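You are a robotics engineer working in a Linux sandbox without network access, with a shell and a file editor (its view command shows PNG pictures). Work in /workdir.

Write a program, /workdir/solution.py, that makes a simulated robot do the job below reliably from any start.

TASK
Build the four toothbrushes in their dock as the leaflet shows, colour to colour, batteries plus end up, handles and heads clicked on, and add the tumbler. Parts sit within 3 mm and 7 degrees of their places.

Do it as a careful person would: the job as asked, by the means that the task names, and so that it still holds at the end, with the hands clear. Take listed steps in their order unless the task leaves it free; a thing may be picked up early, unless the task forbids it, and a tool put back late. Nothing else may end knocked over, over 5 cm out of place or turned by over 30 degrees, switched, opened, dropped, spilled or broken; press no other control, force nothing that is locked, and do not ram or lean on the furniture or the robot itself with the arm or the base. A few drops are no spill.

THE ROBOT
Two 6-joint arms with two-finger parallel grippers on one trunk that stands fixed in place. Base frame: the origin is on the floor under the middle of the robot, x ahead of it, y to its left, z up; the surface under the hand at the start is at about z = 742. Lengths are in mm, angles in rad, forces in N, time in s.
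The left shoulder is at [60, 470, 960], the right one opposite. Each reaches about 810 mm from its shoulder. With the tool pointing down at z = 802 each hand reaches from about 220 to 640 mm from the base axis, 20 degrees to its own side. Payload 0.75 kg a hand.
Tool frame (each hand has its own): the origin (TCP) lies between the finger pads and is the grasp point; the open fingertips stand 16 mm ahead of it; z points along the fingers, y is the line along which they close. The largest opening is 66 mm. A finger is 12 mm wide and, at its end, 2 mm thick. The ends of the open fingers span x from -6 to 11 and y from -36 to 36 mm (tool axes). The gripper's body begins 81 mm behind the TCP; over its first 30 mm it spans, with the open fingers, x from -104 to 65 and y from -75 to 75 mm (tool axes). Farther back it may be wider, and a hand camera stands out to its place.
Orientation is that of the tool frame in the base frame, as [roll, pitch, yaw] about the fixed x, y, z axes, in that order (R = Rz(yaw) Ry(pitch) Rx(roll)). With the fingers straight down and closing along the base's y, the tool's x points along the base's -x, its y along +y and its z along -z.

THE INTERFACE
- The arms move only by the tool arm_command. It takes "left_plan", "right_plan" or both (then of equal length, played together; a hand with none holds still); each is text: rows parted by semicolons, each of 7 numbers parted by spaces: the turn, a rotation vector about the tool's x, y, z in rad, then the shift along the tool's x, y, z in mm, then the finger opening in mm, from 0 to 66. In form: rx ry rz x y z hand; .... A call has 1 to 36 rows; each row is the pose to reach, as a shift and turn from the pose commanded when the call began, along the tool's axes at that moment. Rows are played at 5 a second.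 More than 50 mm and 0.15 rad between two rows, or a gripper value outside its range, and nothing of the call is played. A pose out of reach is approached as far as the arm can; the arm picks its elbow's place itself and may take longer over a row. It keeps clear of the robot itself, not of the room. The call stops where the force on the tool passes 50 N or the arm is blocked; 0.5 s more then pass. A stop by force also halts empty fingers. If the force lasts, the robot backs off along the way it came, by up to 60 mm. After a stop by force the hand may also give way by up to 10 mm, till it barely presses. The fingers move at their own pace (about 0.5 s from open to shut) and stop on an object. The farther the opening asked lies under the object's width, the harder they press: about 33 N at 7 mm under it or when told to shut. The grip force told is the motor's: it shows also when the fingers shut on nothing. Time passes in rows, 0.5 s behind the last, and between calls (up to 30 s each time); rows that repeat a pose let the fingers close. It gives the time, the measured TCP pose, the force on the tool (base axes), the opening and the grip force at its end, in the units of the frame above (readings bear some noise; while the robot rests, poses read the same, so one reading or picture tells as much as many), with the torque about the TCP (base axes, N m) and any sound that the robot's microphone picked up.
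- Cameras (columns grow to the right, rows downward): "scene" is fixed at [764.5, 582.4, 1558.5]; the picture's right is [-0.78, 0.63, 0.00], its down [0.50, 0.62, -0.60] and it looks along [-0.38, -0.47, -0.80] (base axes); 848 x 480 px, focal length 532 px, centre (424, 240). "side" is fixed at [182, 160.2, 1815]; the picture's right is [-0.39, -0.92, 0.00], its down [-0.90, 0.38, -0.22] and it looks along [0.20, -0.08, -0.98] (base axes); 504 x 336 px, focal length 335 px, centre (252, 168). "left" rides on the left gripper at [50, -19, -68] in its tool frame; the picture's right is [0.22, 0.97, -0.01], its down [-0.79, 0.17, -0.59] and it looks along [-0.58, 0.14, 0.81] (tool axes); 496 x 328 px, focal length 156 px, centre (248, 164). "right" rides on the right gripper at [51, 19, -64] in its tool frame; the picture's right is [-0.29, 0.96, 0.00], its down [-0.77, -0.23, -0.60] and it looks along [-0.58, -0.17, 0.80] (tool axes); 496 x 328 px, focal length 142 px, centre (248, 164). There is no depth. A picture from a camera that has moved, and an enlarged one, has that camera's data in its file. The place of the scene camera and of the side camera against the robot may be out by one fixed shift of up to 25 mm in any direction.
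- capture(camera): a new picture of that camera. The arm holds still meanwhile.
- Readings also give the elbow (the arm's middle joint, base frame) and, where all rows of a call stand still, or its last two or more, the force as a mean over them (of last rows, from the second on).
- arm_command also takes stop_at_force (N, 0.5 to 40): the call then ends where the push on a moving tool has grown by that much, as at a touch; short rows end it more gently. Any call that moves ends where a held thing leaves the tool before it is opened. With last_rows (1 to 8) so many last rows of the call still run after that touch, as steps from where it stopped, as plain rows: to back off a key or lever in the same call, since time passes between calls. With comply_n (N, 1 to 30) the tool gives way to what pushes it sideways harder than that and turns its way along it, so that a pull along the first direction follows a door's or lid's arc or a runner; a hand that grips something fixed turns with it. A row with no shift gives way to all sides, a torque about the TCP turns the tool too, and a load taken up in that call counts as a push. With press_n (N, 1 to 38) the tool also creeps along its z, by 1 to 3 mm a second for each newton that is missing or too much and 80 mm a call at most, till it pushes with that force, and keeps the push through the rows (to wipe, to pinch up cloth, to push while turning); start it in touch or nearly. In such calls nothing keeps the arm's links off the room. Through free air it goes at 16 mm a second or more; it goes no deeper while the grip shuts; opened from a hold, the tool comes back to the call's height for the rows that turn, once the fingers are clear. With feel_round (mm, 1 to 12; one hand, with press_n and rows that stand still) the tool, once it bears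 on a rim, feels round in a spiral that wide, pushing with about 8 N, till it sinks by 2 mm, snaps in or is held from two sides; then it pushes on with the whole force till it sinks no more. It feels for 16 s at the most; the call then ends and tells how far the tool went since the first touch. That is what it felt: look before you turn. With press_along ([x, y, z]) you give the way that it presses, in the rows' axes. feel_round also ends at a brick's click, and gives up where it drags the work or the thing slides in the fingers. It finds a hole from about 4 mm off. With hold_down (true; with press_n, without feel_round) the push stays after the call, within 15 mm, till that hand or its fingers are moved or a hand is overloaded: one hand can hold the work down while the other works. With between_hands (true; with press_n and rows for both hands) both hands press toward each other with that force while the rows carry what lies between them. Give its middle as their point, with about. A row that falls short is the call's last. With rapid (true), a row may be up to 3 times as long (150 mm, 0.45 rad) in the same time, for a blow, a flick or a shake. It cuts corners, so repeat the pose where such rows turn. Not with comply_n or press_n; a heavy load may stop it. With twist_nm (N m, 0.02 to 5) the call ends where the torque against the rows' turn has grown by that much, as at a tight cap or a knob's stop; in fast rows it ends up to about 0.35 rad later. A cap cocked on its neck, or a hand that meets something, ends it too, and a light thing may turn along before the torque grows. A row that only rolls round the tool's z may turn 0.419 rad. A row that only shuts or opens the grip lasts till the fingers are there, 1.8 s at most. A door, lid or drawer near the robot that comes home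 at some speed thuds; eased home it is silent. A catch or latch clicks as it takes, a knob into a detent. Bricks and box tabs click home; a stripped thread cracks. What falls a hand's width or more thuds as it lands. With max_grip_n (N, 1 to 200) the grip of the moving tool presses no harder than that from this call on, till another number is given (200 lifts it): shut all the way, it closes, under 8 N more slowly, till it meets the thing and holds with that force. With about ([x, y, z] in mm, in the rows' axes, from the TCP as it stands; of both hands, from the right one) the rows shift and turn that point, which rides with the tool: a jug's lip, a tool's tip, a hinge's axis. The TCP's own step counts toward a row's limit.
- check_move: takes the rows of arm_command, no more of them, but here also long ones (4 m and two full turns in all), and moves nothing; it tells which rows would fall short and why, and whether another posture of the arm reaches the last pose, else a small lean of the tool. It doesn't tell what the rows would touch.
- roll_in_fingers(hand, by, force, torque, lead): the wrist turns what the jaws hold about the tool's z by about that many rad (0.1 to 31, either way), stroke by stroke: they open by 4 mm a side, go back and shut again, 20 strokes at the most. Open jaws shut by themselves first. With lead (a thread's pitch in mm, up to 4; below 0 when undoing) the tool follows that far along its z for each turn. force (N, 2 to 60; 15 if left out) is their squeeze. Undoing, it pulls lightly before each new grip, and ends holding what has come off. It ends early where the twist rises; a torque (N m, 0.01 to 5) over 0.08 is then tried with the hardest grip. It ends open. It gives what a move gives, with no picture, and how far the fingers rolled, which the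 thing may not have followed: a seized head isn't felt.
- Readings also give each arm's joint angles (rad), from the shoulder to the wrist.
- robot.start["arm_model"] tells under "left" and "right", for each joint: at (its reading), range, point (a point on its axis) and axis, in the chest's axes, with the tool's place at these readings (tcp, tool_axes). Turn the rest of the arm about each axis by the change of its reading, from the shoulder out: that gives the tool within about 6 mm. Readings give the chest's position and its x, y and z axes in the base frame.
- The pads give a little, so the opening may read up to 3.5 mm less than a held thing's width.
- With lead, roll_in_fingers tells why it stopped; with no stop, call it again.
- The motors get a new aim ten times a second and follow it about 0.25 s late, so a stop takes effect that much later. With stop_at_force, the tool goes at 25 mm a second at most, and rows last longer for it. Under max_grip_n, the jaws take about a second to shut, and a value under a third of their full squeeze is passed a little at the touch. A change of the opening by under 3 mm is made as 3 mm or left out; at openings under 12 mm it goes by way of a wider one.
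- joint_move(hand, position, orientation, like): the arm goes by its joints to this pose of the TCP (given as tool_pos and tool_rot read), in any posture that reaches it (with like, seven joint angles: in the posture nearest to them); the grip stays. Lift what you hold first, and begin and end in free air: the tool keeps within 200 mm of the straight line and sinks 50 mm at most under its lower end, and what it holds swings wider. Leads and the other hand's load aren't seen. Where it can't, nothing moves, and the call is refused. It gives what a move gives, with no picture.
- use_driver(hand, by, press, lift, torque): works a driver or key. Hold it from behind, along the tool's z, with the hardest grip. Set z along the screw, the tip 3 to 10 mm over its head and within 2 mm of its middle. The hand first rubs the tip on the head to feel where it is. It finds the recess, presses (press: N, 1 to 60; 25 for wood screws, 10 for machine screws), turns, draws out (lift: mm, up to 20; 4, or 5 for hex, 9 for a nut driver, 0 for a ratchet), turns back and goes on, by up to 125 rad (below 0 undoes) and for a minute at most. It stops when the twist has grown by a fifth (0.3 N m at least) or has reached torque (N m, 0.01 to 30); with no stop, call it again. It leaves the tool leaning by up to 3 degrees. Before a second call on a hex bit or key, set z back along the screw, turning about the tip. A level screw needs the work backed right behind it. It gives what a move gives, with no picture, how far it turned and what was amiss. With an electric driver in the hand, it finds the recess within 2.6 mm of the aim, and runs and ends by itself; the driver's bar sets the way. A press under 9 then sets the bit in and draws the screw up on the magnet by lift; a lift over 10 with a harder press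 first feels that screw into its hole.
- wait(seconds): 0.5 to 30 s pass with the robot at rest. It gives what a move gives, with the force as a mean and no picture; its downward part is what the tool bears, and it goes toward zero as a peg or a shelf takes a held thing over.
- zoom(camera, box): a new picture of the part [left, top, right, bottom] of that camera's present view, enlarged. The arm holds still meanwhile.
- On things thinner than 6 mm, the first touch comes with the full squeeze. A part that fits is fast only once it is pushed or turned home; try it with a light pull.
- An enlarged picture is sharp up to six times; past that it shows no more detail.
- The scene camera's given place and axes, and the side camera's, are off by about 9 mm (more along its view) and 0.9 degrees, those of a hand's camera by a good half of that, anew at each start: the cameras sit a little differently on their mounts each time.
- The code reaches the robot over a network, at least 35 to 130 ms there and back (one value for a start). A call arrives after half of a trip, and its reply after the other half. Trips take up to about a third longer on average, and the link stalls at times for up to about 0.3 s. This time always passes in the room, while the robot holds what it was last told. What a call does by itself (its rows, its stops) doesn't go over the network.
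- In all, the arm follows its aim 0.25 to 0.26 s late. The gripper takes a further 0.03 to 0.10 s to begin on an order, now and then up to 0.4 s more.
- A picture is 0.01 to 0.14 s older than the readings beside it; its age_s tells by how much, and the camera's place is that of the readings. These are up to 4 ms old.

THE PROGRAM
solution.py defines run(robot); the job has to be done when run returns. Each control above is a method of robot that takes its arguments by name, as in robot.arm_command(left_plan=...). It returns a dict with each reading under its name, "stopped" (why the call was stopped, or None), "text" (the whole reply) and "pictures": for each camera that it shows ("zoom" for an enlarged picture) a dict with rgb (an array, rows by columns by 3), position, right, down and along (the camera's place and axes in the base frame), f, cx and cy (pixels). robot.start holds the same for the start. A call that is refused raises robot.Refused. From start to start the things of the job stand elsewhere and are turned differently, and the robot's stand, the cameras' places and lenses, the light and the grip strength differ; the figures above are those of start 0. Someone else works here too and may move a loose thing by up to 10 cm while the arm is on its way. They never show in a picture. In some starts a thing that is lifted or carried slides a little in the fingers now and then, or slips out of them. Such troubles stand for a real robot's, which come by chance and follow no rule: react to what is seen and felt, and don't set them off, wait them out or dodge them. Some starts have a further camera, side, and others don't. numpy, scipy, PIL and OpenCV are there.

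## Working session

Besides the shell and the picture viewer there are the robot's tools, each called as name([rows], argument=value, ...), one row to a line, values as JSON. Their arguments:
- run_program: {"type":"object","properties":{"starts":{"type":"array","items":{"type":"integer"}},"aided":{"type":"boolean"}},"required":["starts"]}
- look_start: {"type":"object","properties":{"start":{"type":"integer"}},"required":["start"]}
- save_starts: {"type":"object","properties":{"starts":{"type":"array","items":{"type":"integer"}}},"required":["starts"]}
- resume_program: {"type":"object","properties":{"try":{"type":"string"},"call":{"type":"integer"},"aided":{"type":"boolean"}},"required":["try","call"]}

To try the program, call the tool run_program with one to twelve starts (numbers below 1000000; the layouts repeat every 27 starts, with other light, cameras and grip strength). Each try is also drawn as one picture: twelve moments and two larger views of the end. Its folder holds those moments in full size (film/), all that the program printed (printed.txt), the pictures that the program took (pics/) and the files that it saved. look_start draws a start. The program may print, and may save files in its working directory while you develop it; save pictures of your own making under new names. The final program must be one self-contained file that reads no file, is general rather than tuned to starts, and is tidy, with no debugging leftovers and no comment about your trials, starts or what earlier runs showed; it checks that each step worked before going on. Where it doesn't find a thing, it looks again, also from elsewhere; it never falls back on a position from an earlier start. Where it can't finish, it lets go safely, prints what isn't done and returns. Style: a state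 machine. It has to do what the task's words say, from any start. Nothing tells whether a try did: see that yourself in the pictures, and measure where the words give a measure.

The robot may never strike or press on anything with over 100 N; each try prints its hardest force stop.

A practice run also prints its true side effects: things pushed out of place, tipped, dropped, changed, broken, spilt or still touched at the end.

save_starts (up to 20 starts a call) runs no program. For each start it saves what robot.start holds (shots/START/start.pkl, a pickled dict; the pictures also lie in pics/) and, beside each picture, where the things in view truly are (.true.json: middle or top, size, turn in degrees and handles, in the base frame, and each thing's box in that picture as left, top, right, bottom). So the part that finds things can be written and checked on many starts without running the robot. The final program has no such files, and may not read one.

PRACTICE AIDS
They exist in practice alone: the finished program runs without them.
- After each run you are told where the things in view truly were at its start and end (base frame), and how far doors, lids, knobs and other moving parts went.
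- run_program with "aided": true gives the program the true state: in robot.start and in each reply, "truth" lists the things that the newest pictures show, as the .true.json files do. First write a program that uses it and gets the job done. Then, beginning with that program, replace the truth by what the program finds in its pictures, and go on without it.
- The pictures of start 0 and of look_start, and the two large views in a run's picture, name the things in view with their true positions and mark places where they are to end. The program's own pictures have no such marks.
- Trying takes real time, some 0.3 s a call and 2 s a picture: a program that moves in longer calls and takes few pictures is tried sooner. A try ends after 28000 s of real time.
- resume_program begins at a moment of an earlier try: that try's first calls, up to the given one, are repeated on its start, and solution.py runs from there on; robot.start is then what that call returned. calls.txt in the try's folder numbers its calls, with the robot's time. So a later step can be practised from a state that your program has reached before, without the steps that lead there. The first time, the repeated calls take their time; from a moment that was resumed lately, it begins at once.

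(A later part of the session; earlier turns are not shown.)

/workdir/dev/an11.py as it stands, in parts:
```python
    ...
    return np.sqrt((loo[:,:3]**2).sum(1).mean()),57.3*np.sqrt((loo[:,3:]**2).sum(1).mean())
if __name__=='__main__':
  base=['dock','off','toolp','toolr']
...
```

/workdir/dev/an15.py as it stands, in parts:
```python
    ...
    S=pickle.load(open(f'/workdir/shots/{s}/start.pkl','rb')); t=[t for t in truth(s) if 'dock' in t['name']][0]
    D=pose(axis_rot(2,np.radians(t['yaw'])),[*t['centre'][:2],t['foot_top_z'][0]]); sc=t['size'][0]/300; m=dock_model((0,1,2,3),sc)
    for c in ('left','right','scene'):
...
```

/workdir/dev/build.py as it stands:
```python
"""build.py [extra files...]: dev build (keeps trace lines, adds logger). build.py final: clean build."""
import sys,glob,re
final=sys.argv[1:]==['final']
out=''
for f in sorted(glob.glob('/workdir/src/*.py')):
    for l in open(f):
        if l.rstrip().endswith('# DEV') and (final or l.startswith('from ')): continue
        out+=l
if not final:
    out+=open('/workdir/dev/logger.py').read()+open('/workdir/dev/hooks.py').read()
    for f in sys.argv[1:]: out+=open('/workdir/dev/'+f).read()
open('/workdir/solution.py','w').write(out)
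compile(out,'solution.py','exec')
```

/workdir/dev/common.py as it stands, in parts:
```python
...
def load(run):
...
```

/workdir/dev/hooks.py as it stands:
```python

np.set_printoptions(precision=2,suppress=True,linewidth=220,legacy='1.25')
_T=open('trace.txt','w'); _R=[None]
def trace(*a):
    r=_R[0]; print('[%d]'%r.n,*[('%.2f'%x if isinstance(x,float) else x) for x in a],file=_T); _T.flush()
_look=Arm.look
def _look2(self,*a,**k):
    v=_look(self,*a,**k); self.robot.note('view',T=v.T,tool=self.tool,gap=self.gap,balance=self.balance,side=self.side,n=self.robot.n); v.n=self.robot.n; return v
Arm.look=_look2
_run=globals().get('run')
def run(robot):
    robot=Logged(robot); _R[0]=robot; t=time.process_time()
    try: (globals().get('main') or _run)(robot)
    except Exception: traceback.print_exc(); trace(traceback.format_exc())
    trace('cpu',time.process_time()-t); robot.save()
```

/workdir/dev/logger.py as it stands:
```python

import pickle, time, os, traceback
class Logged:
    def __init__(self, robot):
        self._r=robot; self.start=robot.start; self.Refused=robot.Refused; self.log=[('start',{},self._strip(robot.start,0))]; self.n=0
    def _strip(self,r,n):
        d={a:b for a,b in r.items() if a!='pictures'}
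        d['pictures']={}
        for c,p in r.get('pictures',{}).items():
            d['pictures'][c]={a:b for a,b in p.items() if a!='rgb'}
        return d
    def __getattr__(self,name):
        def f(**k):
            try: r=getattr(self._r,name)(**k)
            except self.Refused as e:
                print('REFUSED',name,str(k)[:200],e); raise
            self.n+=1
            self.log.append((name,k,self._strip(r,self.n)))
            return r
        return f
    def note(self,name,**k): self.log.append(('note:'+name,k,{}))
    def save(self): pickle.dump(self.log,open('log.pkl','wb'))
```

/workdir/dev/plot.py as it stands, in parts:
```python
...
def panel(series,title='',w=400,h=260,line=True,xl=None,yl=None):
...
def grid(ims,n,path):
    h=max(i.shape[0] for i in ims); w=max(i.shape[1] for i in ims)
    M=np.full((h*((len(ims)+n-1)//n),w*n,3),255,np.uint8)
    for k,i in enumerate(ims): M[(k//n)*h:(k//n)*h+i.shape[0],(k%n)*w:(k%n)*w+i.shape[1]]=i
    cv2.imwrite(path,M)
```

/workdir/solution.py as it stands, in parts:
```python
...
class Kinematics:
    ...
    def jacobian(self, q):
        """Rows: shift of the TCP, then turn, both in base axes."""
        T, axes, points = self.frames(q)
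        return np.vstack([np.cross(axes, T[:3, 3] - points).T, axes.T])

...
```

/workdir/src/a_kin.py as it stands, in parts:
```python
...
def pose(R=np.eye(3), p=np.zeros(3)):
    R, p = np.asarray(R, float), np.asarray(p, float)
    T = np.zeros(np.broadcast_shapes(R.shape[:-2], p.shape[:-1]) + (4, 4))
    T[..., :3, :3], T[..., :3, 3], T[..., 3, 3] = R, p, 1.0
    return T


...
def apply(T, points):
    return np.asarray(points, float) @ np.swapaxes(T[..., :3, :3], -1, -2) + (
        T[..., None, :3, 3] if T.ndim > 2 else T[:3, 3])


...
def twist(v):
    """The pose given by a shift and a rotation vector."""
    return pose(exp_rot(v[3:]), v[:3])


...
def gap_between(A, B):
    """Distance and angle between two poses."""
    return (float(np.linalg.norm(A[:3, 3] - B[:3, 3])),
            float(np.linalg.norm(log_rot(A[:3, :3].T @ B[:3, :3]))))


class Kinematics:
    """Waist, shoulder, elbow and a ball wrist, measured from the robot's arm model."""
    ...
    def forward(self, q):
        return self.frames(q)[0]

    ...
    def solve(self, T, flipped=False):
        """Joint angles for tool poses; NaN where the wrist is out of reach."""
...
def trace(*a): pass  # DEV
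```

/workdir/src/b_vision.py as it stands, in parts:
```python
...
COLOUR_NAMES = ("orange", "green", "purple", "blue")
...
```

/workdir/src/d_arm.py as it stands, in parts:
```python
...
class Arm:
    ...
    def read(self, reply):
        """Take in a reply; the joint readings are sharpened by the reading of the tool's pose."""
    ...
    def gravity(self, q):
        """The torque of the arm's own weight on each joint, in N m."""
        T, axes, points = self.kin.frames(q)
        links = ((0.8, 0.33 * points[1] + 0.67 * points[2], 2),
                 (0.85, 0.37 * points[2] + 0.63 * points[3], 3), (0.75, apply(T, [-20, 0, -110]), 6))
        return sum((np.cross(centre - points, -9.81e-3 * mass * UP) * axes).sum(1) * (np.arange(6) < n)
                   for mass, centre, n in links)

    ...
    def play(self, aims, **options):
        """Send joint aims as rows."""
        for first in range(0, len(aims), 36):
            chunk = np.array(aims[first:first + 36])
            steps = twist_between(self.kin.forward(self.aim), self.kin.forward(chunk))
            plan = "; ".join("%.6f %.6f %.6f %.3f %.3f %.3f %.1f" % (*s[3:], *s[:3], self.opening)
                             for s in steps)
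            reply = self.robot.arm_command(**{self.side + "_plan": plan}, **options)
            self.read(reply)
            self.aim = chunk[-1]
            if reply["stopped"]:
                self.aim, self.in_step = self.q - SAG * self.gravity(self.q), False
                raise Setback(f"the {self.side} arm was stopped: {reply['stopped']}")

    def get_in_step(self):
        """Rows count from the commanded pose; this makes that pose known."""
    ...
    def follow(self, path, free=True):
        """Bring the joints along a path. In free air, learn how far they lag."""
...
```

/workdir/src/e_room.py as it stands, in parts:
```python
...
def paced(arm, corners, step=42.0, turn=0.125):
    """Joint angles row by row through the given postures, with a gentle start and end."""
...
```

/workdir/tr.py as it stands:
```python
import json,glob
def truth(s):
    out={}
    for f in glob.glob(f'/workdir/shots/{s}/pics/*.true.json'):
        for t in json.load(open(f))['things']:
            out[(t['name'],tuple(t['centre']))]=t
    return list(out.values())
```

run_program(starts=[0,2,5,9])

```text
start 0: the program ran to its end; ended at 249 s after 148 calls; force stops 0; side effects: none; picture: runs/006_start0/film.png
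truly, at the start (base frame, mm): toothbrush dock middle [366.0, -22.0, 759.0], turned -81.0 degrees; orange battery barrel middle [258.0, 176.0, 764.0], turned 24.0 degrees; battery middle [618.0, 312.0, 768.0], turned -140.0 degrees; green battery barrel middle [312.0, 230.0, 764.0], turned -35.0 degrees; battery middle [366.0, 389.0, 768.0], turned 170.0 degrees; purple battery barrel middle [237.0, 447.0, 764.0], turned 21.0 degrees; battery middle [479.0, 9.0, 768.0], turned -65.0 degrees; blue battery barrel middle [570.0, 445.0, 764.0], turned 138.0 degrees; battery middle [398.0, 266.0, 768.0], turned 128.0 degrees; rinsing tumbler middle [474.0, 111.0, 780.0], turned 51.0 degrees; orange motor handle middle [484.0, -225.0, 754.0], turned -170.0 degrees; orange brush head middle [331.0, -275.0, 791.0], turned -109.0 degrees; green motor handle middle [560.0, -149.0, 754.0], turned -104.0 degrees; green brush head middle [330.0, -243.0, 791.0], turned -104.0 degrees; purple motor handle middle [555.0, -352.0, 754.0], turned 158.0 degrees; purple brush head middle [317.0, -355.0, 791.0], turned -110.0 degrees
truly, at the end (base frame, mm): toothbrush dock middle [366.0, -22.0, 759.0], turned -81.0 degrees; orange battery barrel middle [258.0, 176.0, 764.0], turned 24.0 degrees; battery middle [618.0, 312.0, 768.0], turned -140.0 degrees; green battery barrel middle [312.0, 230.0, 764.0], turned -35.0 degrees; battery middle [366.0, 389.0, 768.0], turned 170.0 degrees; purple battery barrel middle [237.0, 447.0, 764.0], turned 21.0 degrees; battery middle [479.0, 9.0, 768.0], turned -65.0 degrees; blue battery barrel middle [570.0, 445.0, 764.0], turned 138.0 degrees; battery middle [398.0, 266.0, 768.0], turned 128.0 degrees; rinsing tumbler middle [474.0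, 111.0, 780.0], turned 51.0 degrees; orange motor handle middle [484.0, -225.0, 754.0], turned -170.0 degrees; orange brush head middle [331.0, -275.0, 791.0], turned -109.0 degrees; green motor handle middle [560.0, -149.0, 754.0], turned -104.0 degrees; green brush head middle [330.0, -243.0, 791.0], turned -104.0 degrees; purple motor handle middle [555.0, -352.0, 754.0], turned 158.0 degrees; purple brush head middle [317.0, -355.0, 791.0], turned -110.0 degrees
missing ['purple barrel', 'green head', 'blue head']

start 2: the program ran to its end; ended at 248 s after 187 calls; force stops 0; side effects: none; picture: runs/006_start2/film.png
truly, at the start (base frame, mm): toothbrush dock middle [402.0, 121.0, 755.0], turned -170.0 degrees; orange battery barrel middle [226.0, 470.0, 759.0], turned -132.0 degrees; battery middle [202.0, 571.0, 762.0], turned 111.0 degrees; green battery barrel middle [565.0, 477.0, 759.0], turned 7.0 degrees; battery middle [548.0, 214.0, 762.0], turned 160.0 degrees; purple battery barrel middle [401.0, 263.0, 759.0], turned 73.0 degrees; battery middle [283.0, 296.0, 762.0], turned 58.0 degrees; blue battery barrel middle [448.0, 200.0, 759.0], turned 47.0 degrees; battery middle [257.0, 180.0, 762.0], turned -126.0 degrees; rinsing tumbler middle [266.0, 345.0, 774.0], turned -148.0 degrees; orange motor handle middle [453.0, -129.0, 750.0], turned 16.0 degrees; orange brush head middle [314.0, -191.0, 784.0], turned -92.0 degrees; green motor handle middle [535.0, 5.0, 750.0], turned -3.0 degrees; green brush head middle [317.0, -89.0, 784.0], turned -92.0 degrees; purple motor handle middle [479.0, 261.0, 750.0], turned 128.0 degrees; purple brush head middle [315.0, -140.0, 784.0], turned -92.0 degrees
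truly, at the end (base frame, mm): toothbrush dock middle [402.0, 121.0, 755.0], turned -170.0 degrees; orange battery barrel middle [226.0, 470.0, 759.0], turned -132.0 degrees; battery middle [202.0, 571.0, 762.0], turned 111.0 degrees; green battery barrel middle [565.0, 477.0, 759.0], turned 7.0 degrees; battery middle [548.0, 214.0, 762.0], turned 160.0 degrees; purple battery barrel middle [401.0, 263.0, 759.0], turned 73.0 degrees; battery middle [283.0, 296.0, 762.0], turned 58.0 degrees; blue battery barrel middle [448.0, 200.0, 759.0], turned 47.0 degrees; battery middle [257.0, 180.0, 762.0], turned -126.0 degrees; rinsing tumbler middle [266.0, 345.0, 774.0], turned -148.0 degrees; orange motor handle middle [453.0, -129.0, 750.0], turned 16.0 degrees; orange brush head middle [314.0, -191.0, 784.0], turned -92.0 degrees; green motor handle middle [535.0, 5.0, 750.0], turned -3.0 degrees; green brush head middle [317.0, -89.0, 784.0], turned -92.0 degrees; purple motor handle middle [479.0, 261.0, 750.0], turned 128.0 degrees; purple brush head middle [315.0, -140.0, 784.0], turned -92.0 degrees
missing ['orange head', 'purple head', 'battery', 'tumbler']

start 5: the program ran to its end; ended at 242 s after 168 calls; force stops 0; side effects: none; picture: runs/006_start5/film.png
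truly, at the start (base frame, mm): toothbrush dock middle [337.0, -2.0, 763.0], turned -73.0 degrees; orange battery barrel middle [299.0, 183.0, 768.0], turned -32.0 degrees; battery middle [528.0, 183.0, 771.0], turned 156.0 degrees; green battery barrel middle [446.0, 140.0, 768.0], turned -13.0 degrees; battery middle [311.0, 286.0, 771.0], turned -34.0 degrees; purple battery barrel middle [366.0, 238.0, 768.0], turned 133.0 degrees; battery middle [450.0, 53.0, 771.0], turned -12.0 degrees; blue battery barrel middle [380.0, 437.0, 768.0], turned 145.0 degrees; battery middle [271.0, 346.0, 771.0], turned 92.0 degrees; rinsing tumbler middle [497.0, 120.0, 783.0], turned 38.0 degrees; orange motor handle middle [576.0, -30.0, 757.0], turned 123.0 degrees; orange brush head middle [396.0, -288.0, 794.0], turned -100.0 degrees; green motor handle middle [550.0, -119.0, 757.0], turned -166.0 degrees; green brush head middle [436.0, -253.0, 794.0], turned -117.0 degrees; purple motor handle middle [469.0, -85.0, 757.0], turned 136.0 degrees; purple brush head middle [395.0, -336.0, 794.0], turned -95.0 degrees
truly, at the end (base frame, mm): toothbrush dock middle [337.0, -2.0, 763.0], turned -73.0 degrees; orange battery barrel middle [299.0, 183.0, 768.0], turned -32.0 degrees; battery middle [528.0, 183.0, 771.0], turned 156.0 degrees; green battery barrel middle [446.0, 140.0, 768.0], turned -13.0 degrees; battery middle [311.0, 286.0, 771.0], turned -34.0 degrees; purple battery barrel middle [366.0, 238.0, 768.0], turned 133.0 degrees; battery middle [450.0, 53.0, 771.0], turned -12.0 degrees; blue battery barrel middle [380.0, 437.0, 768.0], turned 145.0 degrees; battery middle [271.0, 346.0, 771.0], turned 92.0 degrees; rinsing tumbler middle [497.0, 120.0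, 783.0], turned 38.0 degrees; orange motor handle middle [576.0, -30.0, 757.0], turned 123.0 degrees; orange brush head middle [396.0, -288.0, 794.0], turned -100.0 degrees; green motor handle middle [550.0, -119.0, 757.0], turned -166.0 degrees; green brush head middle [436.0, -253.0, 794.0], turned -117.0 degrees; purple motor handle middle [469.0, -85.0, 757.0], turned 136.0 degrees; purple brush head middle [395.0, -336.0, 794.0], turned -95.0 degrees
missing ['orange head', 'purple head', 'blue head']

start 9: the program ran to its end; ended at 249 s after 215 calls; force stops 0; side effects: none; picture: runs/006_start9/film.png
truly, at the start (base frame, mm): toothbrush dock middle [335.0, -19.0, 761.0], turned -97.0 degrees; orange battery barrel middle [667.0, 251.0, 766.0], turned -43.0 degrees; battery middle [443.0, 462.0, 769.0], turned 70.0 degrees; green battery barrel middle [320.0, 321.0, 766.0], turned 130.0 degrees; battery middle [336.0, 470.0, 769.0], turned 93.0 degrees; purple battery barrel middle [420.0, 169.0, 766.0], turned 2.0 degrees; battery middle [543.0, 212.0, 769.0], turned -76.0 degrees; blue battery barrel middle [500.0, 199.0, 766.0], turned 42.0 degrees; battery middle [297.0, 210.0, 769.0], turned -112.0 degrees; rinsing tumbler middle [519.0, 39.0, 781.0], turned -122.0 degrees; orange motor handle middle [480.0, -311.0, 756.0], turned -108.0 degrees; orange brush head middle [222.0, -270.0, 792.0], turned -73.0 degrees; green motor handle middle [346.0, -418.0, 756.0], turned -145.0 degrees; green brush head middle [257.0, -364.0, 792.0], turned -67.0 degrees; purple motor handle middle [453.0, -47.0, 756.0], turned 57.0 degrees; purple brush head middle [221.0, -213.0, 792.0], turned -83.0 degrees
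truly, at the end (base frame, mm): toothbrush dock middle [335.0, -19.0, 761.0], turned -97.0 degrees; orange battery barrel middle [667.0, 251.0, 766.0], turned -43.0 degrees; battery middle [443.0, 462.0, 769.0], turned 70.0 degrees; green battery barrel middle [320.0, 321.0, 766.0], turned 130.0 degrees; battery middle [336.0, 470.0, 769.0], turned 93.0 degrees; purple battery barrel middle [420.0, 169.0, 766.0], turned 2.0 degrees; battery middle [543.0, 212.0, 769.0], turned -76.0 degrees; blue battery barrel middle [500.0, 199.0, 766.0], turned 42.0 degrees; battery middle [297.0, 210.0, 769.0], turned -112.0 degrees; rinsing tumbler middle [519.0, 39.0, 781.0], turned -122.0 degrees; orange motor handle middle [480.0, -311.0, 756.0], turned -108.0 degrees; orange brush head middle [222.0, -270.0, 792.0], turned -73.0 degrees; green motor handle middle [346.0, -418.0, 756.0], turned -145.0 degrees; green brush head middle [257.0, -364.0, 792.0], turned -67.0 degrees; purple motor handle middle [453.0, -47.0, 756.0], turned 57.0 degrees; purple brush head middle [221.0, -213.0, 792.0], turned -83.0 degrees
missing ['orange head', 'purple head', 'blue head', 'battery']
```

```bash
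cd /workdir/dev && cat > an18.py <<'E'
from common import *
from f_find import *
from tr import truth
def true_of(s,kind,colour,c):
    L=[t for t in truth(s%27) if t['name'].endswith(kind) and (colour>3 or COLOUR_NAMES[colour] in t['name'])]
    return min(L,key=lambda t:np.linalg.norm(c-t['centre'])) if L else None
HALF={'barrel':22.7,'battery':26,'handle':49.4,'head':37,'tumbler':38.9}
if __name__=='__main__':
  F=[]
  for d in sorted(glob.glob('../runs/%s_*'%sys.argv[1])):
    run=os.path.basename(d); s=int(run.split('start')[1]); log=load(run)
    print(run,'true scale %.3f'%(truth(s)[0]['size'][0]/300),truth(s)[0]['foot_top_z'][0]); print(''.join(l for l in open(d+'/trace.txt') if 'cal' in l or 'leaf' in l or 'cpu' in l),end='')
    st=[k for n,k,r in log if n=='note:state'][0]; o=''
    for kind,c,T,cert in st['parts']:
        if T is None: continue
        m=apply(T,[0,0,HALF[kind]*st['dock'][1]]); t=true_of(s,kind,c,m)
        o+=f' {kind[:3]}{c} {cert:.2f}'+(str((m-t['centre']).round(1).tolist()).replace(' ','') if t else '')
    print(o)
    F+=[k['o'] for n,k,r in log if n=='note:fine']
  if F: print(np.sqrt((np.array(F)**2).mean(0)))
E
python an18.py 006
```

```text
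006_start0 true scale 0.990 742.0
[22] cal True 9 0.98 [353.07 -24.65 740.83] -82.02 0.29
[41] cal True 9 0.99 [359.73 -20.19 741.76] -81.45 0.36
[50] leaflet (array([640.72, -68.51, 741.76]), array([ 0.87,  0.05, -0.49]), array([-217.11,   -4.  , -100.  ,  214.76,  200.  ,  335.99]))
[148] cpu 11.90
 bar0 0.63[-6.1,1.1,0.0] bar1 0.89[-6.4,1.4,0.1] bar3 0.86[-5.5,1.0,-0.5] han0 0.93[-6.4,1.2,-0.5] han1 0.93[-6.5,1.4,-0.5] han2 0.93[-6.0,1.2,-1.4] han3 0.95 hea0 0.97[-4.1,0.6,-0.7] hea2 1.00[-3.5,1.6,-0.3] bat7 0.98[-6.3,1.3,-0.7] bat7 0.73[-6.4,1.6,-0.6] bat7 0.97[-5.5,0.7,-1.3] bat7 0.76[-6.1,1.2,-0.5] tum4 0.92[-7.9,2.0,1.0]
006_start2 true scale 0.893 739.0
[22] cal True 9 0.89 [397.18 108.18 737.43] -171.23 0.52
[42] cal True 9 0.89 [402.55 116.29 737.95] -170.24 0.41
[51] leaflet (array([599.19, 201.82, 737.95]), array([ 0.85,  0.17, -0.49]), array([-234.31,   -4.  , -100.  ,  238.67,  200.  ,  332.31]))
[187] cpu 12.87
 bar0 0.97[1.3,-0.4,-1.7] bar1 0.97[6.0,-3.9,-1.6] bar2 0.95[2.3,-5.0,-1.2] bar3 0.91[2.2,-5.6,-1.3] han0 0.87[-2.1,-6.7,-2.0] han1 0.91[-0.6,-6.5,-2.4] han2 0.86[2.7,-6.1,-0.8] han3 0.81 hea1 0.69[-0.2,-3.9,-1.2] hea3 1.00 bat7 0.96[2.8,1.2,-0.8] bat7 0.78[1.0,-4.1,-0.7] bat7 0.94[2.4,-6.9,-1.2]
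006_start5 true scale 0.960 746.0
[22] cal True 9 0.96 [337.51  -5.7  743.93] -74.11 0.30
[42] cal True 9 0.96 [340.61  -2.99 744.25] -73.72 0.31
[51] leaflet (array([610.31,  -2.62, 744.25]), array([ 0.86,  0.06, -0.51]), array([-230.3 ,   -4.  , -100.  ,  224.7 ,  200.  ,  319.03]))
[168] cpu 13.09
 bar0 0.90[5.5,-1.1,-2.3] bar1 0.96[6.1,-2.3,-2.8] bar2 0.95[6.7,-0.9,-2.2] bar3 0.99[8.2,-1.3,-2.8] han0 0.87[3.8,-2.7,-2.2] han1 0.85[2.7,-1.1,-1.5] han2 0.91[3.3,-1.3,-1.4] han3 0.93 hea1 0.96[3.2,-1.9,-2.1] bat7 0.93[6.5,-0.6,-1.4] bat7 0.97[5.5,-1.3,-1.8] bat7 0.93[5.1,-2.1,-1.7] bat7 0.99[4.7,-1.8,-2.0] tum4 0.72[5.6,-2.4,-1.3]
006_start9 true scale 0.930 745.0
[23] cal True 9 0.92 [326.51 -21.19 743.19] -97.93 0.37
[42] cal True 9 0.92 [334.85 -16.94 743.08] -97.03 0.37
[51] leaflet (array([589.94,  24.29, 743.08]), array([ 0.85,  0.02, -0.52]), array([-201.26,   -4.  , -100.  ,  252.39,  200.  ,  334.23]))
[215] cpu 14.73
 bar0 0.94[-0.3,4.7,-3.3] bar1 0.85[-2.1,1.6,-2.8] bar2 0.96[-0.4,2.0,-2.6] bar3 0.88[-0.1,2.6,-3.1] han0 0.95[1.8,3.6,-1.8] han1 0.93[3.7,2.4,-1.5] han2 0.92[-0.0,3.8,-2.0] han3 0.96 hea1 0.99[4.4,3.2,-2.4] bat7 0.80[-3.0,3.2,-1.8] bat7 0.97[-1.4,2.4,-2.4] bat7 0.96[-1.3,3.1,-2.0] tum4 0.98[-0.8,4.7,-1.7]
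[[0.72 0.96 0.94 1.83 3.25 5.68 3.16 4.39 4.21]
 [0.7  0.88 1.48 1.83 2.65 4.42 3.22 3.64 4.37]
 [0.76 0.64 0.9  1.55 2.76 5.34 3.17 5.53 4.18]
 [0.75 0.75 1.35 1.54 2.55 4.47 4.26 4.49 3.86]
 [0.88 0.66 1.26 1.17 2.48 4.58 2.69 4.05 4.11]
 [0.73 0.71 1.14 1.14 2.51 3.62 4.   3.54 4.55]
 [0.8  0.8  1.77 1.49 3.36 4.05 3.3  4.16 4.61]]
```

```bash
cd /workdir/dev && cat > an19.py <<'E'
from common import *
from f_find import *
def aims(log):
    S=log[0][2]; K={s:Kinematics(S['arm_model'][s],S['chest position']) for s in ('left','right')}; C={}
    for i,(n,k,r) in enumerate(log):
        if n=='joint_move': s=k['hand']; C[s]=pose(Rotation.from_euler('xyz',k['orientation']).as_matrix(),k['position']); rows=[0]
        elif n=='arm_command':
            s='left' if 'left_plan' in k else 'right'; rows=k[s+'_plan'].split(';'); v=np.array(rows[-1].split(),float); C[s]=C[s]@twist(np.r_[v[3:6],v[:3]])
        else: continue
        a=Arm.__new__(Arm); a.side=s; a.kin=K[s]; a.clicks=0; a.read(r)
        yield i,s,len(rows),K[s].solve(C[s]),a.q,a.gravity(a.q),r
if __name__=='__main__':
  np.set_printoptions(precision=1)
  L=list(aims(load('006_start0')))[-56:-28]
  for (i0,_,_,c0,q0,_,r0),(i,s,n,c,q,g,r) in zip(L,L[1:]):
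    print(s[0],n,round(r['time']-r0['time'],1),'dc',(c-c0)*1e3 if n<9 else '','dq',(q-q0)*1e3 if n<9 else g,'lag',(q-c)*1e3)
E
python an19.py
```

```text
l 5 1.7 dc [  0.   12.8  33.7   3.2 -43.2 -10.6] dq [ -0.3  11.2  38.8   2.  -48.9  -9.6] lag [ 2.   5.7  2.4 -3.   1.8  5.4]
l 3 1.4 dc [  6.7   8.9  12.2   3.  -18.3  -6.2] dq [  2.7  10.4   5.3  -0.1 -14.   -4.6] lag [-1.9  7.2 -4.4 -6.1  6.1  7.1]
l 2 1.1 dc [ -6.  -27.7   4.1   2.3  -2.   -1.4] dq [-0.4 -0.2  8.3  1.9 -5.  -3. ] lag [ 3.8 34.7 -0.2 -6.4  3.   5.6]
l 2 1.0 dc [ -0.9  -0.6 -15.8   0.9   7.1   8.2] dq [-3.8 -2.2 -0.1  5.9  1.1 -0.2] lag [ 0.9 33.2 15.5 -1.5 -3.  -2.8]
l 4 1.4 dc [  5.9  35.9  27.9  -7.3 -27.2 -13. ] dq [  1.3  12.6   4.5  -8.3 -11.7  -7.1] lag [-3.7  9.8 -7.9 -2.5 12.5  3. ]
l 5 1.7 dc [ 47.  -97.2  34.6 -68.  -18.5  83.3] dq [ 45.3 -73.   37.6 -62.2 -19.3  73.5] lag [-5.4 34.  -5.   3.3 11.7 -6.8]
l 4 1.4 dc [  1.2  45.6  15.8  -0.  -39.2 -13.5] dq [  2.4  18.1  15.5  -0.4 -41.8  -5.1] lag [-4.2  6.5 -5.2  2.9  9.   1.6]
l 5 1.7 dc [ -0.   18.2  25.1  10.6 -39.8  -5.9] dq [  3.6  18.1  29.6  -0.3 -47.5  -2.3] lag [-0.6  6.5 -0.8 -8.   1.3  5.2]
l 3 1.2 dc [ -6.2  10.2   9.1   6.2 -16.   -6.1] dq [ -3.   10.8   8.3  10.6 -10.6  -8.7] lag [ 2.6  7.1 -1.6 -3.6  6.8  2.6]
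l 2 1.0 dc [-0.7  0.  -0.  -8.6 -1.9  9.8] dq [ -1.6   0.2   4.6  -3.7 -10.1   2.3] lag [ 1.7  7.3  3.   1.4 -1.4 -4.9]
l 2 1.1 dc [  0.    0.  -16.7   6.6   8.4   0. ] dq [ -0.3   2.8 -11.9   1.3  17.2   3.3] lag [ 1.4 10.1  7.8 -3.9  7.3 -1.6]
l 3 1.2 dc [  6.8   9.9  27.8   2.2 -24.6 -12.9] dq [  0.8   2.9  22.9   6.1 -31.7 -10.7] lag [-4.6  3.1  2.9 -0.   0.3  0.5]
l 14 3.5 dc  dq [0.  6.7 4.  0.  0.4 0. ] lag [-5.1 27.5  0.4  2.3  8.3  0.9]
l 4 1.5 dc [  0.   50.3  18.4   6.5 -44.3  -1.2] dq [  0.8  24.9  16.2   6.4 -45.3  -7.2] lag [-4.4  2.2 -1.8  2.2  7.2 -5. ]
l 5 1.6 dc [ -0.   20.1  26.6  -4.5 -44.4   4.8] dq [  0.4  23.4  29.3  -4.9 -49.7   5.1] lag [-3.9  5.5  1.   1.7  1.9 -4.7]
l 3 1.2 dc [ -0.    9.1  10.8   2.  -19.8  -0. ] dq [  0.5   6.9  10.7  -1.9 -18.6   1.7] lag [-3.4  3.3  0.9 -2.2  3.1 -2.9]
l 2 1.1 dc [-6.5  1.   0.   2.  -0.  -1.4] dq [-1.6  2.   0.5  6.5  0.3  0. ] lag [ 1.5  4.3  1.4  2.3  3.3 -1.4]
l 2 1.0 dc [  7.   -0.  -14.2  -3.2  -0.   -1.2] dq [-0.3  4.1 -6.6  0.1  3.9 -5.6] lag [-5.8  8.4  8.9  5.6  7.3 -5.9]
l 3 1.2 dc [  0.9  11.3  25.3  -2.2 -23.    2.2] dq [  2.5   6.3  14.5  -6.2 -21.1   1.6] lag [-4.3  3.4 -1.9  1.6  9.2 -6.4]
l 15 3.7 dc  dq [ 0.   7.3  3.8  0.   0.3 -0.1] lag [-3.   7.  12.2  4.7  3.  -0.4]
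l 4 1.5 dc [ -7.4  23.3  28.4  -9.1 -45.5  16.4] dq [ -2.   19.4  19.7  -8.4 -47.4   8.5] lag [ 2.4  3.1  3.4  5.4  1.1 -8.3]
l 4 1.4 dc [  0.   23.6  17.5 -11.6 -36.6  16.2] dq [  0.1  27.7  17.3 -13.7 -30.7  18.4] lag [ 2.6  7.3  3.2  3.2  6.9 -6.1]
l 3 1.3 dc [ -0.    9.9   9.   -5.  -24.2   7.2] dq [  0.2  10.3  -1.   -3.2 -17.6   2.9] lag [  2.8   7.7  -6.8   4.9  13.4 -10.3]
l 2 1.0 dc [ -0.  -24.4   5.6  -0.8  -5.4   2.6] dq [ -0.3  -0.3   9.1  -7.8 -12.6  15.6] lag [ 2.5 31.7 -3.3 -2.   6.3  2.6]
l 2 1.1 dc [-0.  -0.7 -0.   6.   9.1 -8.9] dq [ 0.2  0.3  3.   3.4  3.6 -2.9] lag [ 2.7 32.8 -0.3 -4.6  0.7  8.6]
l 3 1.2 dc [  0.   36.9   9.4  -8.  -26.8   0. ] dq [ -0.3  13.3   0.6  -1.3 -10.8  -9.4] lag [ 2.4  9.2 -9.1  2.1 16.8 -0.8]
l 23 5.2 dc  dq [ 0.   3.3  3.9  0.   0.2 -0. ] lag [ 8.9 20.8 -7.1 -5.8  0.5 -4.3]
```

```bash
cd /workdir/dev && cat > an20.py <<'E'
from an19 import *
ims=[]
for run in ('006_start0','006_start5'):
    log=load(run); S=log[0][2]; R=[]; L=list(aims(log))
    for (i0,_,_,c0,q0,_,r0),(i,s,n,c,q,g,r) in zip(L,L[1:]):
        if s!='left': continue
        K=Kinematics(S['arm_model'][s],S['chest position']); J=K.jacobian(q)
        R.append(np.r_[(q-c)*1e3,J.T@np.r_[np.array(r[s+'_ft_force'])/1e3,r[s+'_wrist_torque']],g,(q-q0)*1e3,n])
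    R=np.array(R)
    for j in range(6):
        A=np.c_[R[:,6+j],R[:,12+j],1+0*R[:,0]]; x=np.linalg.lstsq(A,R[:,j],rcond=None)[0]; print(run,j,x,np.std(R[:,j]-A@x).round(2),np.std(R[:,j]).round(2))
    ims+=[panel([(R[m,6+j],R[m,j]) for m in ((R[:,18+j]>3)&(R[:,24]<7),(R[:,18+j]<-3)&(R[:,24]<7),(abs(R[:,18+j])<=3)|(R[:,24]>=7))],f'j{j} lag vs torque',w=300,h=250,line=False) for j in range(6)]
grid(ims,6,'../v/a.png')
E
python an20.py; grep -n "" ../runs/003_start1/solution.py | tail -42 | cut -c1-200
```

```text
006_start0 0 [ 2.12  0.   -0.52] 3.24 3.41
006_start0 1 [ 4.6  -0.65 17.46] 9.03 10.07
006_start0 2 [3.69 0.49 2.78] 4.38 7.6
006_start0 3 [-4.36 16.77 -0.05] 3.98 4.64
006_start0 4 [ 0.27 13.98  0.3 ] 4.33 4.91
006_start0 5 [26.71 37.7  -1.49] 4.61 4.92
006_start5 0 [ 0.38  0.   -0.72] 2.83 2.83
006_start5 1 [ 5.97 -0.55 16.48] 8.57 10.96
006_start5 2 [4.   1.23 2.44] 5.37 8.53
006_start5 3 [-1.15 13.02 -0.24] 4.1 4.97
006_start5 4 [-0.7   7.32  0.93] 5.42 5.69
006_start5 5 [25.52 28.44 -1.02] 4.94 5.2
1:import numpy as np, time, json, pickle, os
2:from PIL import Image
3:def run(robot):
4:    log=[]
5:    def call(name,**k):
6:        t=time.time()
7:        try:
8:            r=getattr(robot,name)(**k)
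9:        except robot.Refused as e:
10:            print('refused',name,k,e); return None
11:        dt=time.time()-t
12:        log.append((name,k,{a:b for a,b in r.items() if a!='pictures'}))
13:        print(name,str(k)[:70],'%.2fs'%dt,list(r.get('pictures',{})),r.get('time'),r.get('right_tool_pos'),r.get('right_tool_rot'),r.get('right_ft_force'),r.get('right_joint angles'),r['stopped'])
14:        return r
15:    print(os.getcwd(),os.cpu_count(),[a for a in dir(robot) if not a.startswith('_')])
16:    r=call('arm_command',right_plan='0 0 0 0 0 0 66'); print(r['text'])
17:    r=call('joint_move',hand='right',position=[350,-200,950],orientation=[3.1416,0,3.1416]); print(r['text'])
18:    call('wait',seconds=2)
19:    for ax in range(3):
20:        for sgn in (1,-1):
21:            for i in range(10):
22:                d=[0,0,0]; d[ax]=sgn*1.0
23:                call('arm_command',right_plan='0 0 0 %g %g %g 66'%tuple(d))
24:    r=call('check_move',right_plan='0 0 0 -600 0 0 66'); print(r['text'])
25:    r=call('capture',camera='right')
26:    r=call('zoom',camera='right',box=[200,100,300,200])
27:    r=call('zoom',camera='scene',box=[300,140,350,180])
28:    r=call('zoom',camera='scene',box=[275,160,325,210])
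29:    r=call('capture',camera='side')
30:    pickle.dump(log,open('log.pkl','wb'))
```

View /workdir/v/a.png

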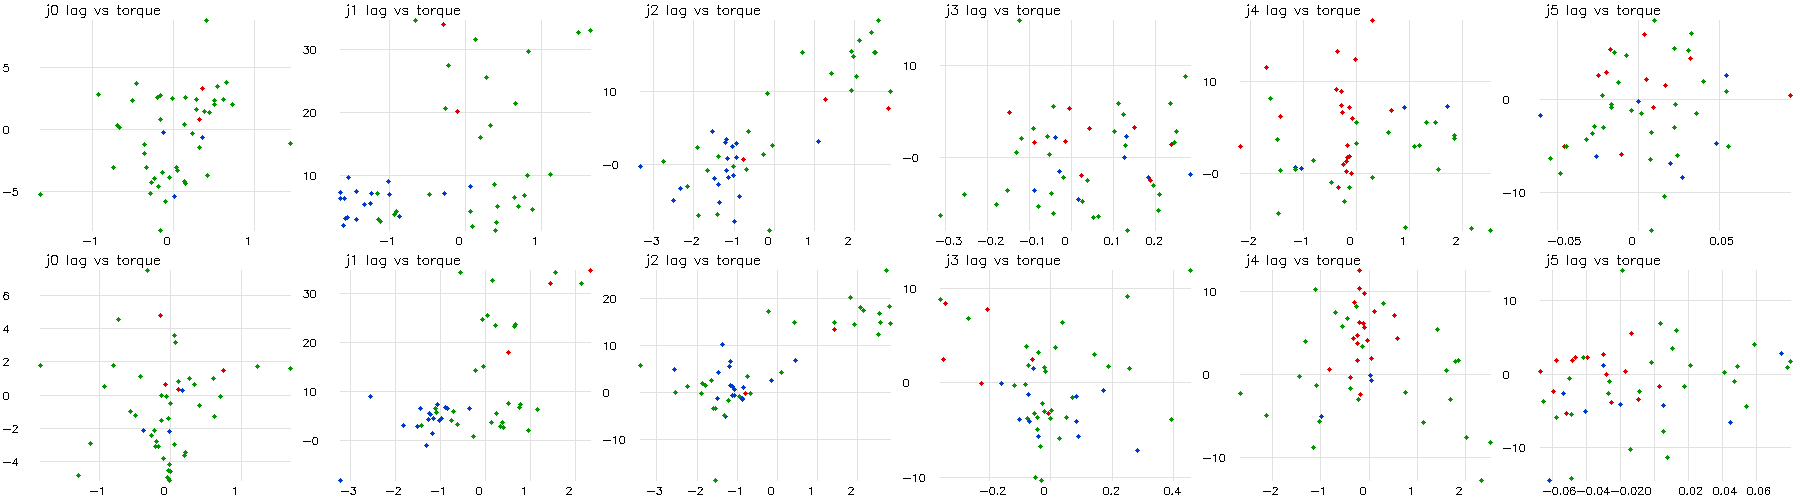

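```bash
cd /workdir && cat > dev/exp4.py <<'E'
def main(robot):
    a=Arm(robot,'left'); a.get_in_step(); q0=np.array([0.5,0.2,1.2,0.2,1.3,0.3]); out={}
    def ramp(name,d,n,rows=1,hold=0):
        a.follow(paced(a,np.array([a.q,q0-0.05]))); a.play([q0-0.02,q0,q0]); L=[]
        for i in range(n):
            a.play([a.aim+np.array(d)*1e-3*min(1,(k+1)/rows) for k in range(rows+hold)]); L.append(np.r_[a.aim-q0,a.q-q0]*1e3)
        out[name]=np.array(L)
    ramp('zero',[0]*6,12)
    ramp('elbow',[0,0,1.5,0,0,0],30)
    ramp('all1',[1]*6,50)
    ramp('all10',[10]*6,25)
    ramp('all10b',[10]*6,25)
    ramp('all10c',[10]*6,25,2,3)
    robot.note('ramps',out=out)
E
python dev/build.py exp4.py
```

```text
(no output)
```

run_program(starts=[0])

```text
start 0: the program ran to its end; ended at 17 s after 17 calls; force stops 0; side effects: none; picture: runs/007_start0/film.png
truly, at the start (base frame, mm): toothbrush dock middle [366.0, -22.0, 759.0], turned -81.0 degrees; orange battery barrel middle [258.0, 176.0, 764.0], turned 24.0 degrees; battery middle [618.0, 312.0, 768.0], turned -140.0 degrees; green battery barrel middle [312.0, 230.0, 764.0], turned -35.0 degrees; battery middle [366.0, 389.0, 768.0], turned 170.0 degrees; purple battery barrel middle [237.0, 447.0, 764.0], turned 21.0 degrees; battery middle [479.0, 9.0, 768.0], turned -65.0 degrees; blue battery barrel middle [570.0, 445.0, 764.0], turned 138.0 degrees; battery middle [398.0, 266.0, 768.0], turned 128.0 degrees; rinsing tumbler middle [474.0, 111.0, 780.0], turned 51.0 degrees; orange motor handle middle [484.0, -225.0, 754.0], turned -170.0 degrees; orange brush head middle [331.0, -275.0, 791.0], turned -109.0 degrees; green motor handle middle [560.0, -149.0, 754.0], turned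 -104.0 degrees; green brush head middle [330.0, -243.0, 791.0], turned -104.0 degrees; purple motor handle middle [555.0, -352.0, 754.0], turned 158.0 degrees; purple brush head middle [317.0, -355.0, 791.0], turned -110.0 degrees
truly, at the end (base frame, mm): toothbrush dock middle [366.0, -22.0, 759.0], turned -81.0 degrees; orange battery barrel middle [258.0, 176.0, 764.0], turned 24.0 degrees; battery middle [618.0, 312.0, 768.0], turned -140.0 degrees; green battery barrel middle [312.0, 230.0, 764.0], turned -35.0 degrees; battery middle [366.0, 389.0, 768.0], turned 170.0 degrees; purple battery barrel middle [237.0, 447.0, 764.0], turned 21.0 degrees; battery middle [479.0, 9.0, 768.0], turned -65.0 degrees; blue battery barrel middle [570.0, 445.0, 764.0], turned 138.0 degrees; battery middle [398.0, 266.0, 768.0], turned 128.0 degrees; rinsing tumbler middle [474.0, 111.0, 780.0], turned 51.0 degrees; orange motor handle middle [484.0, -225.0, 754.0], turned -170.0 degrees; orange brush head middle [331.0, -275.0, 791.0], turned -109.0 degrees; green motor handle middle [560.0, -149.0, 754.0], turned -104.0 degrees; green brush head middle [330.0, -243.0, 791.0], turned -104.0 degrees; purple motor handle middle [555.0, -352.0, 754.0], turned 158.0 degrees; purple brush head middle [317.0, -355.0, 791.0], turned -110.0 degrees
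REFUSED arm_command {'left_plan': '0.004882 0.152615 -0.034431 34.985 -7.366 43.454 66.0; 0.011885 0.220356 -0.050113 52.364 -14.611 57.770 66.0; 0.011885 0.220356 -0.050113 52.364 -14.611 57.770 66.0'} row 1 steps farther than a row can; nothing moved
Traceback (most recent call last):
  File "solution.py", line 1296, in run
    try: (globals().get('main') or _run)(robot)
         ~~~~~~~~~~~~~~~~~~~~~~~~~~~~~~~^^^^^^^
  File "solution.py", line 1307, in main
    ramp('elbow',[0,0,1.5,0,0,0],30)
    ~~~~^^^^^^^^^^^^^^^^^^^^^^^^^^^^
  File "solution.py", line 1302, in ramp
    a.follow(paced(a,np.array([a.q,q0-0.05]))); a.play([q0-0.02,q0,q0]); L=[]
                                                ~~~~~~^^^^^^^^^^^^^^^^^
  File "solution.py", line 718, in play
    reply = self.robot.arm_command(**{self.side + "_plan": plan}, **options)
  File "solution.py", line 1275, in f
    try: r=getattr(self._r,name)(**k)
           ~~~~~~~~~~~~~~~~~~~~~^^^^^
Refused: row 1 steps farther than a row can; nothing moved
```

```bash
cd /workdir/dev && cat > an21.py <<'E'
from common import *
log=load('007_start0'); out=[k for n,k,r in log if n=='note:ramps'][0]['out']; ims=[]
for names in (['zero','elbow'],['all1'],['all10','all10b','all10c']):
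    ims+=[panel([(np.arange(len(out[n])),out[n][:,6+j]-out[n][:,j]*('10' in n)) for n in names],f'{names[0]} j{j}',w=320,h=240) for j in range(6)]
grid(ims,6,'../v/a.png')
E
python an21.py
```

```text
Traceback (most recent call last):
  File "/workdir/dev/an21.py", line 2, in <module>
    log=load('007_start0'); out=[k for n,k,r in log if n=='note:ramps'][0]['out']; ims=[]
                                ~~~~~~~~~~~~~~~~~~~~~~~~~~~~~~~~~~~~~~~^^^
IndexError: list index out of range
```

View /workdir/v/a.png

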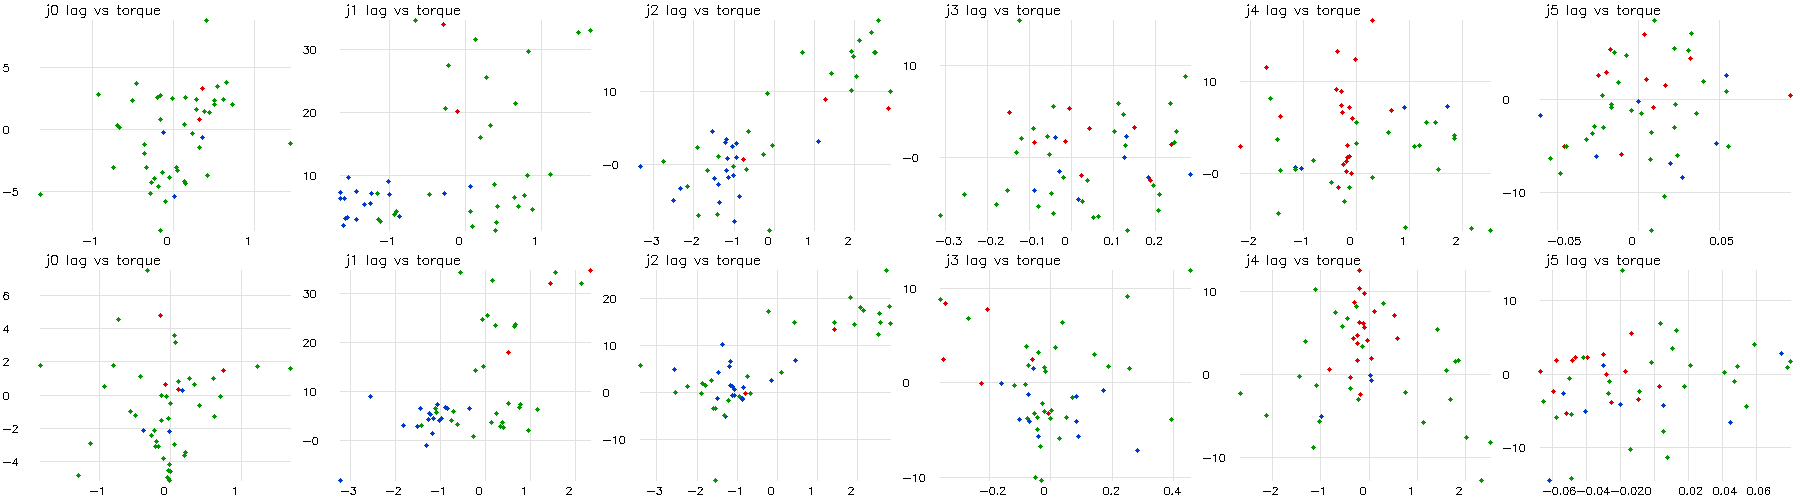

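```bash
cd /workdir && python - <<'E'
p='src/d_arm.py'; s=open(p).read()
s=s.replace('''        """Send joint aims as rows."""
        for first in range(0, len(aims), 36):
            chunk = np.array(aims[first:first + 36])
''','''        """Send joint aims as rows; steps too long for one row are divided."""
        rows = [self.aim]
        for aim in aims:
            distance, angle = gap_between(self.kin.forward(rows[-1]), self.kin.forward(aim))
            rows += list(np.linspace(rows[-1], aim, int(max(distance / 47, angle / 0.142)) + 2)[1:])
        for first in range(1, len(rows), 36):
            chunk = np.array(rows[first:first + 36])
''')
open(p,'w').write(s)
E
python dev/build.py exp4.py
```

```text
(no output)
```

run_program(starts=[0])

```text
start 0: the program ran to its end; ended at 188 s after 180 calls; force stops 0; side effects: none; picture: runs/008_start0/film.png
truly, at the start (base frame, mm): toothbrush dock middle [366.0, -22.0, 759.0], turned -81.0 degrees; orange battery barrel middle [258.0, 176.0, 764.0], turned 24.0 degrees; battery middle [618.0, 312.0, 768.0], turned -140.0 degrees; green battery barrel middle [312.0, 230.0, 764.0], turned -35.0 degrees; battery middle [366.0, 389.0, 768.0], turned 170.0 degrees; purple battery barrel middle [237.0, 447.0, 764.0], turned 21.0 degrees; battery middle [479.0, 9.0, 768.0], turned -65.0 degrees; blue battery barrel middle [570.0, 445.0, 764.0], turned 138.0 degrees; battery middle [398.0, 266.0, 768.0], turned 128.0 degrees; rinsing tumbler middle [474.0, 111.0, 780.0], turned 51.0 degrees; orange motor handle middle [484.0, -225.0, 754.0], turned -170.0 degrees; orange brush head middle [331.0, -275.0, 791.0], turned -109.0 degrees; green motor handle middle [560.0, -149.0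, 754.0], turned -104.0 degrees; green brush head middle [330.0, -243.0, 791.0], turned -104.0 degrees; purple motor handle middle [555.0, -352.0, 754.0], turned 158.0 degrees; purple brush head middle [317.0, -355.0, 791.0], turned -110.0 degrees
truly, at the end (base frame, mm): toothbrush dock middle [366.0, -22.0, 759.0], turned -81.0 degrees; orange battery barrel middle [258.0, 176.0, 764.0], turned 24.0 degrees; battery middle [618.0, 312.0, 768.0], turned -140.0 degrees; green battery barrel middle [312.0, 230.0, 764.0], turned -35.0 degrees; battery middle [366.0, 389.0, 768.0], turned 170.0 degrees; purple battery barrel middle [237.0, 447.0, 764.0], turned 21.0 degrees; battery middle [479.0, 9.0, 768.0], turned -65.0 degrees; blue battery barrel middle [570.0, 445.0, 764.0], turned 138.0 degrees; battery middle [398.0, 266.0, 768.0], turned 128.0 degrees; rinsing tumbler middle [474.0, 111.0, 780.0], turned 51.0 degrees; orange motor handle middle [484.0, -225.0, 754.0], turned -170.0 degrees; orange brush head middle [331.0, -275.0, 791.0], turned -109.0 degrees; green motor handle middle [560.0, -149.0, 754.0], turned -104.0 degrees; green brush head middle [330.0, -243.0, 791.0], turned -104.0 degrees; purple motor handle middle [555.0, -352.0, 754.0], turned 158.0 degrees; purple brush head middle [317.0, -355.0, 791.0], turned -110.0 degrees
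```

```bash
cd /workdir/dev && rm ../v/a.png; sed -i 's/007_/008_/' an21.py; python an21.py
```

```text
(no output)
```

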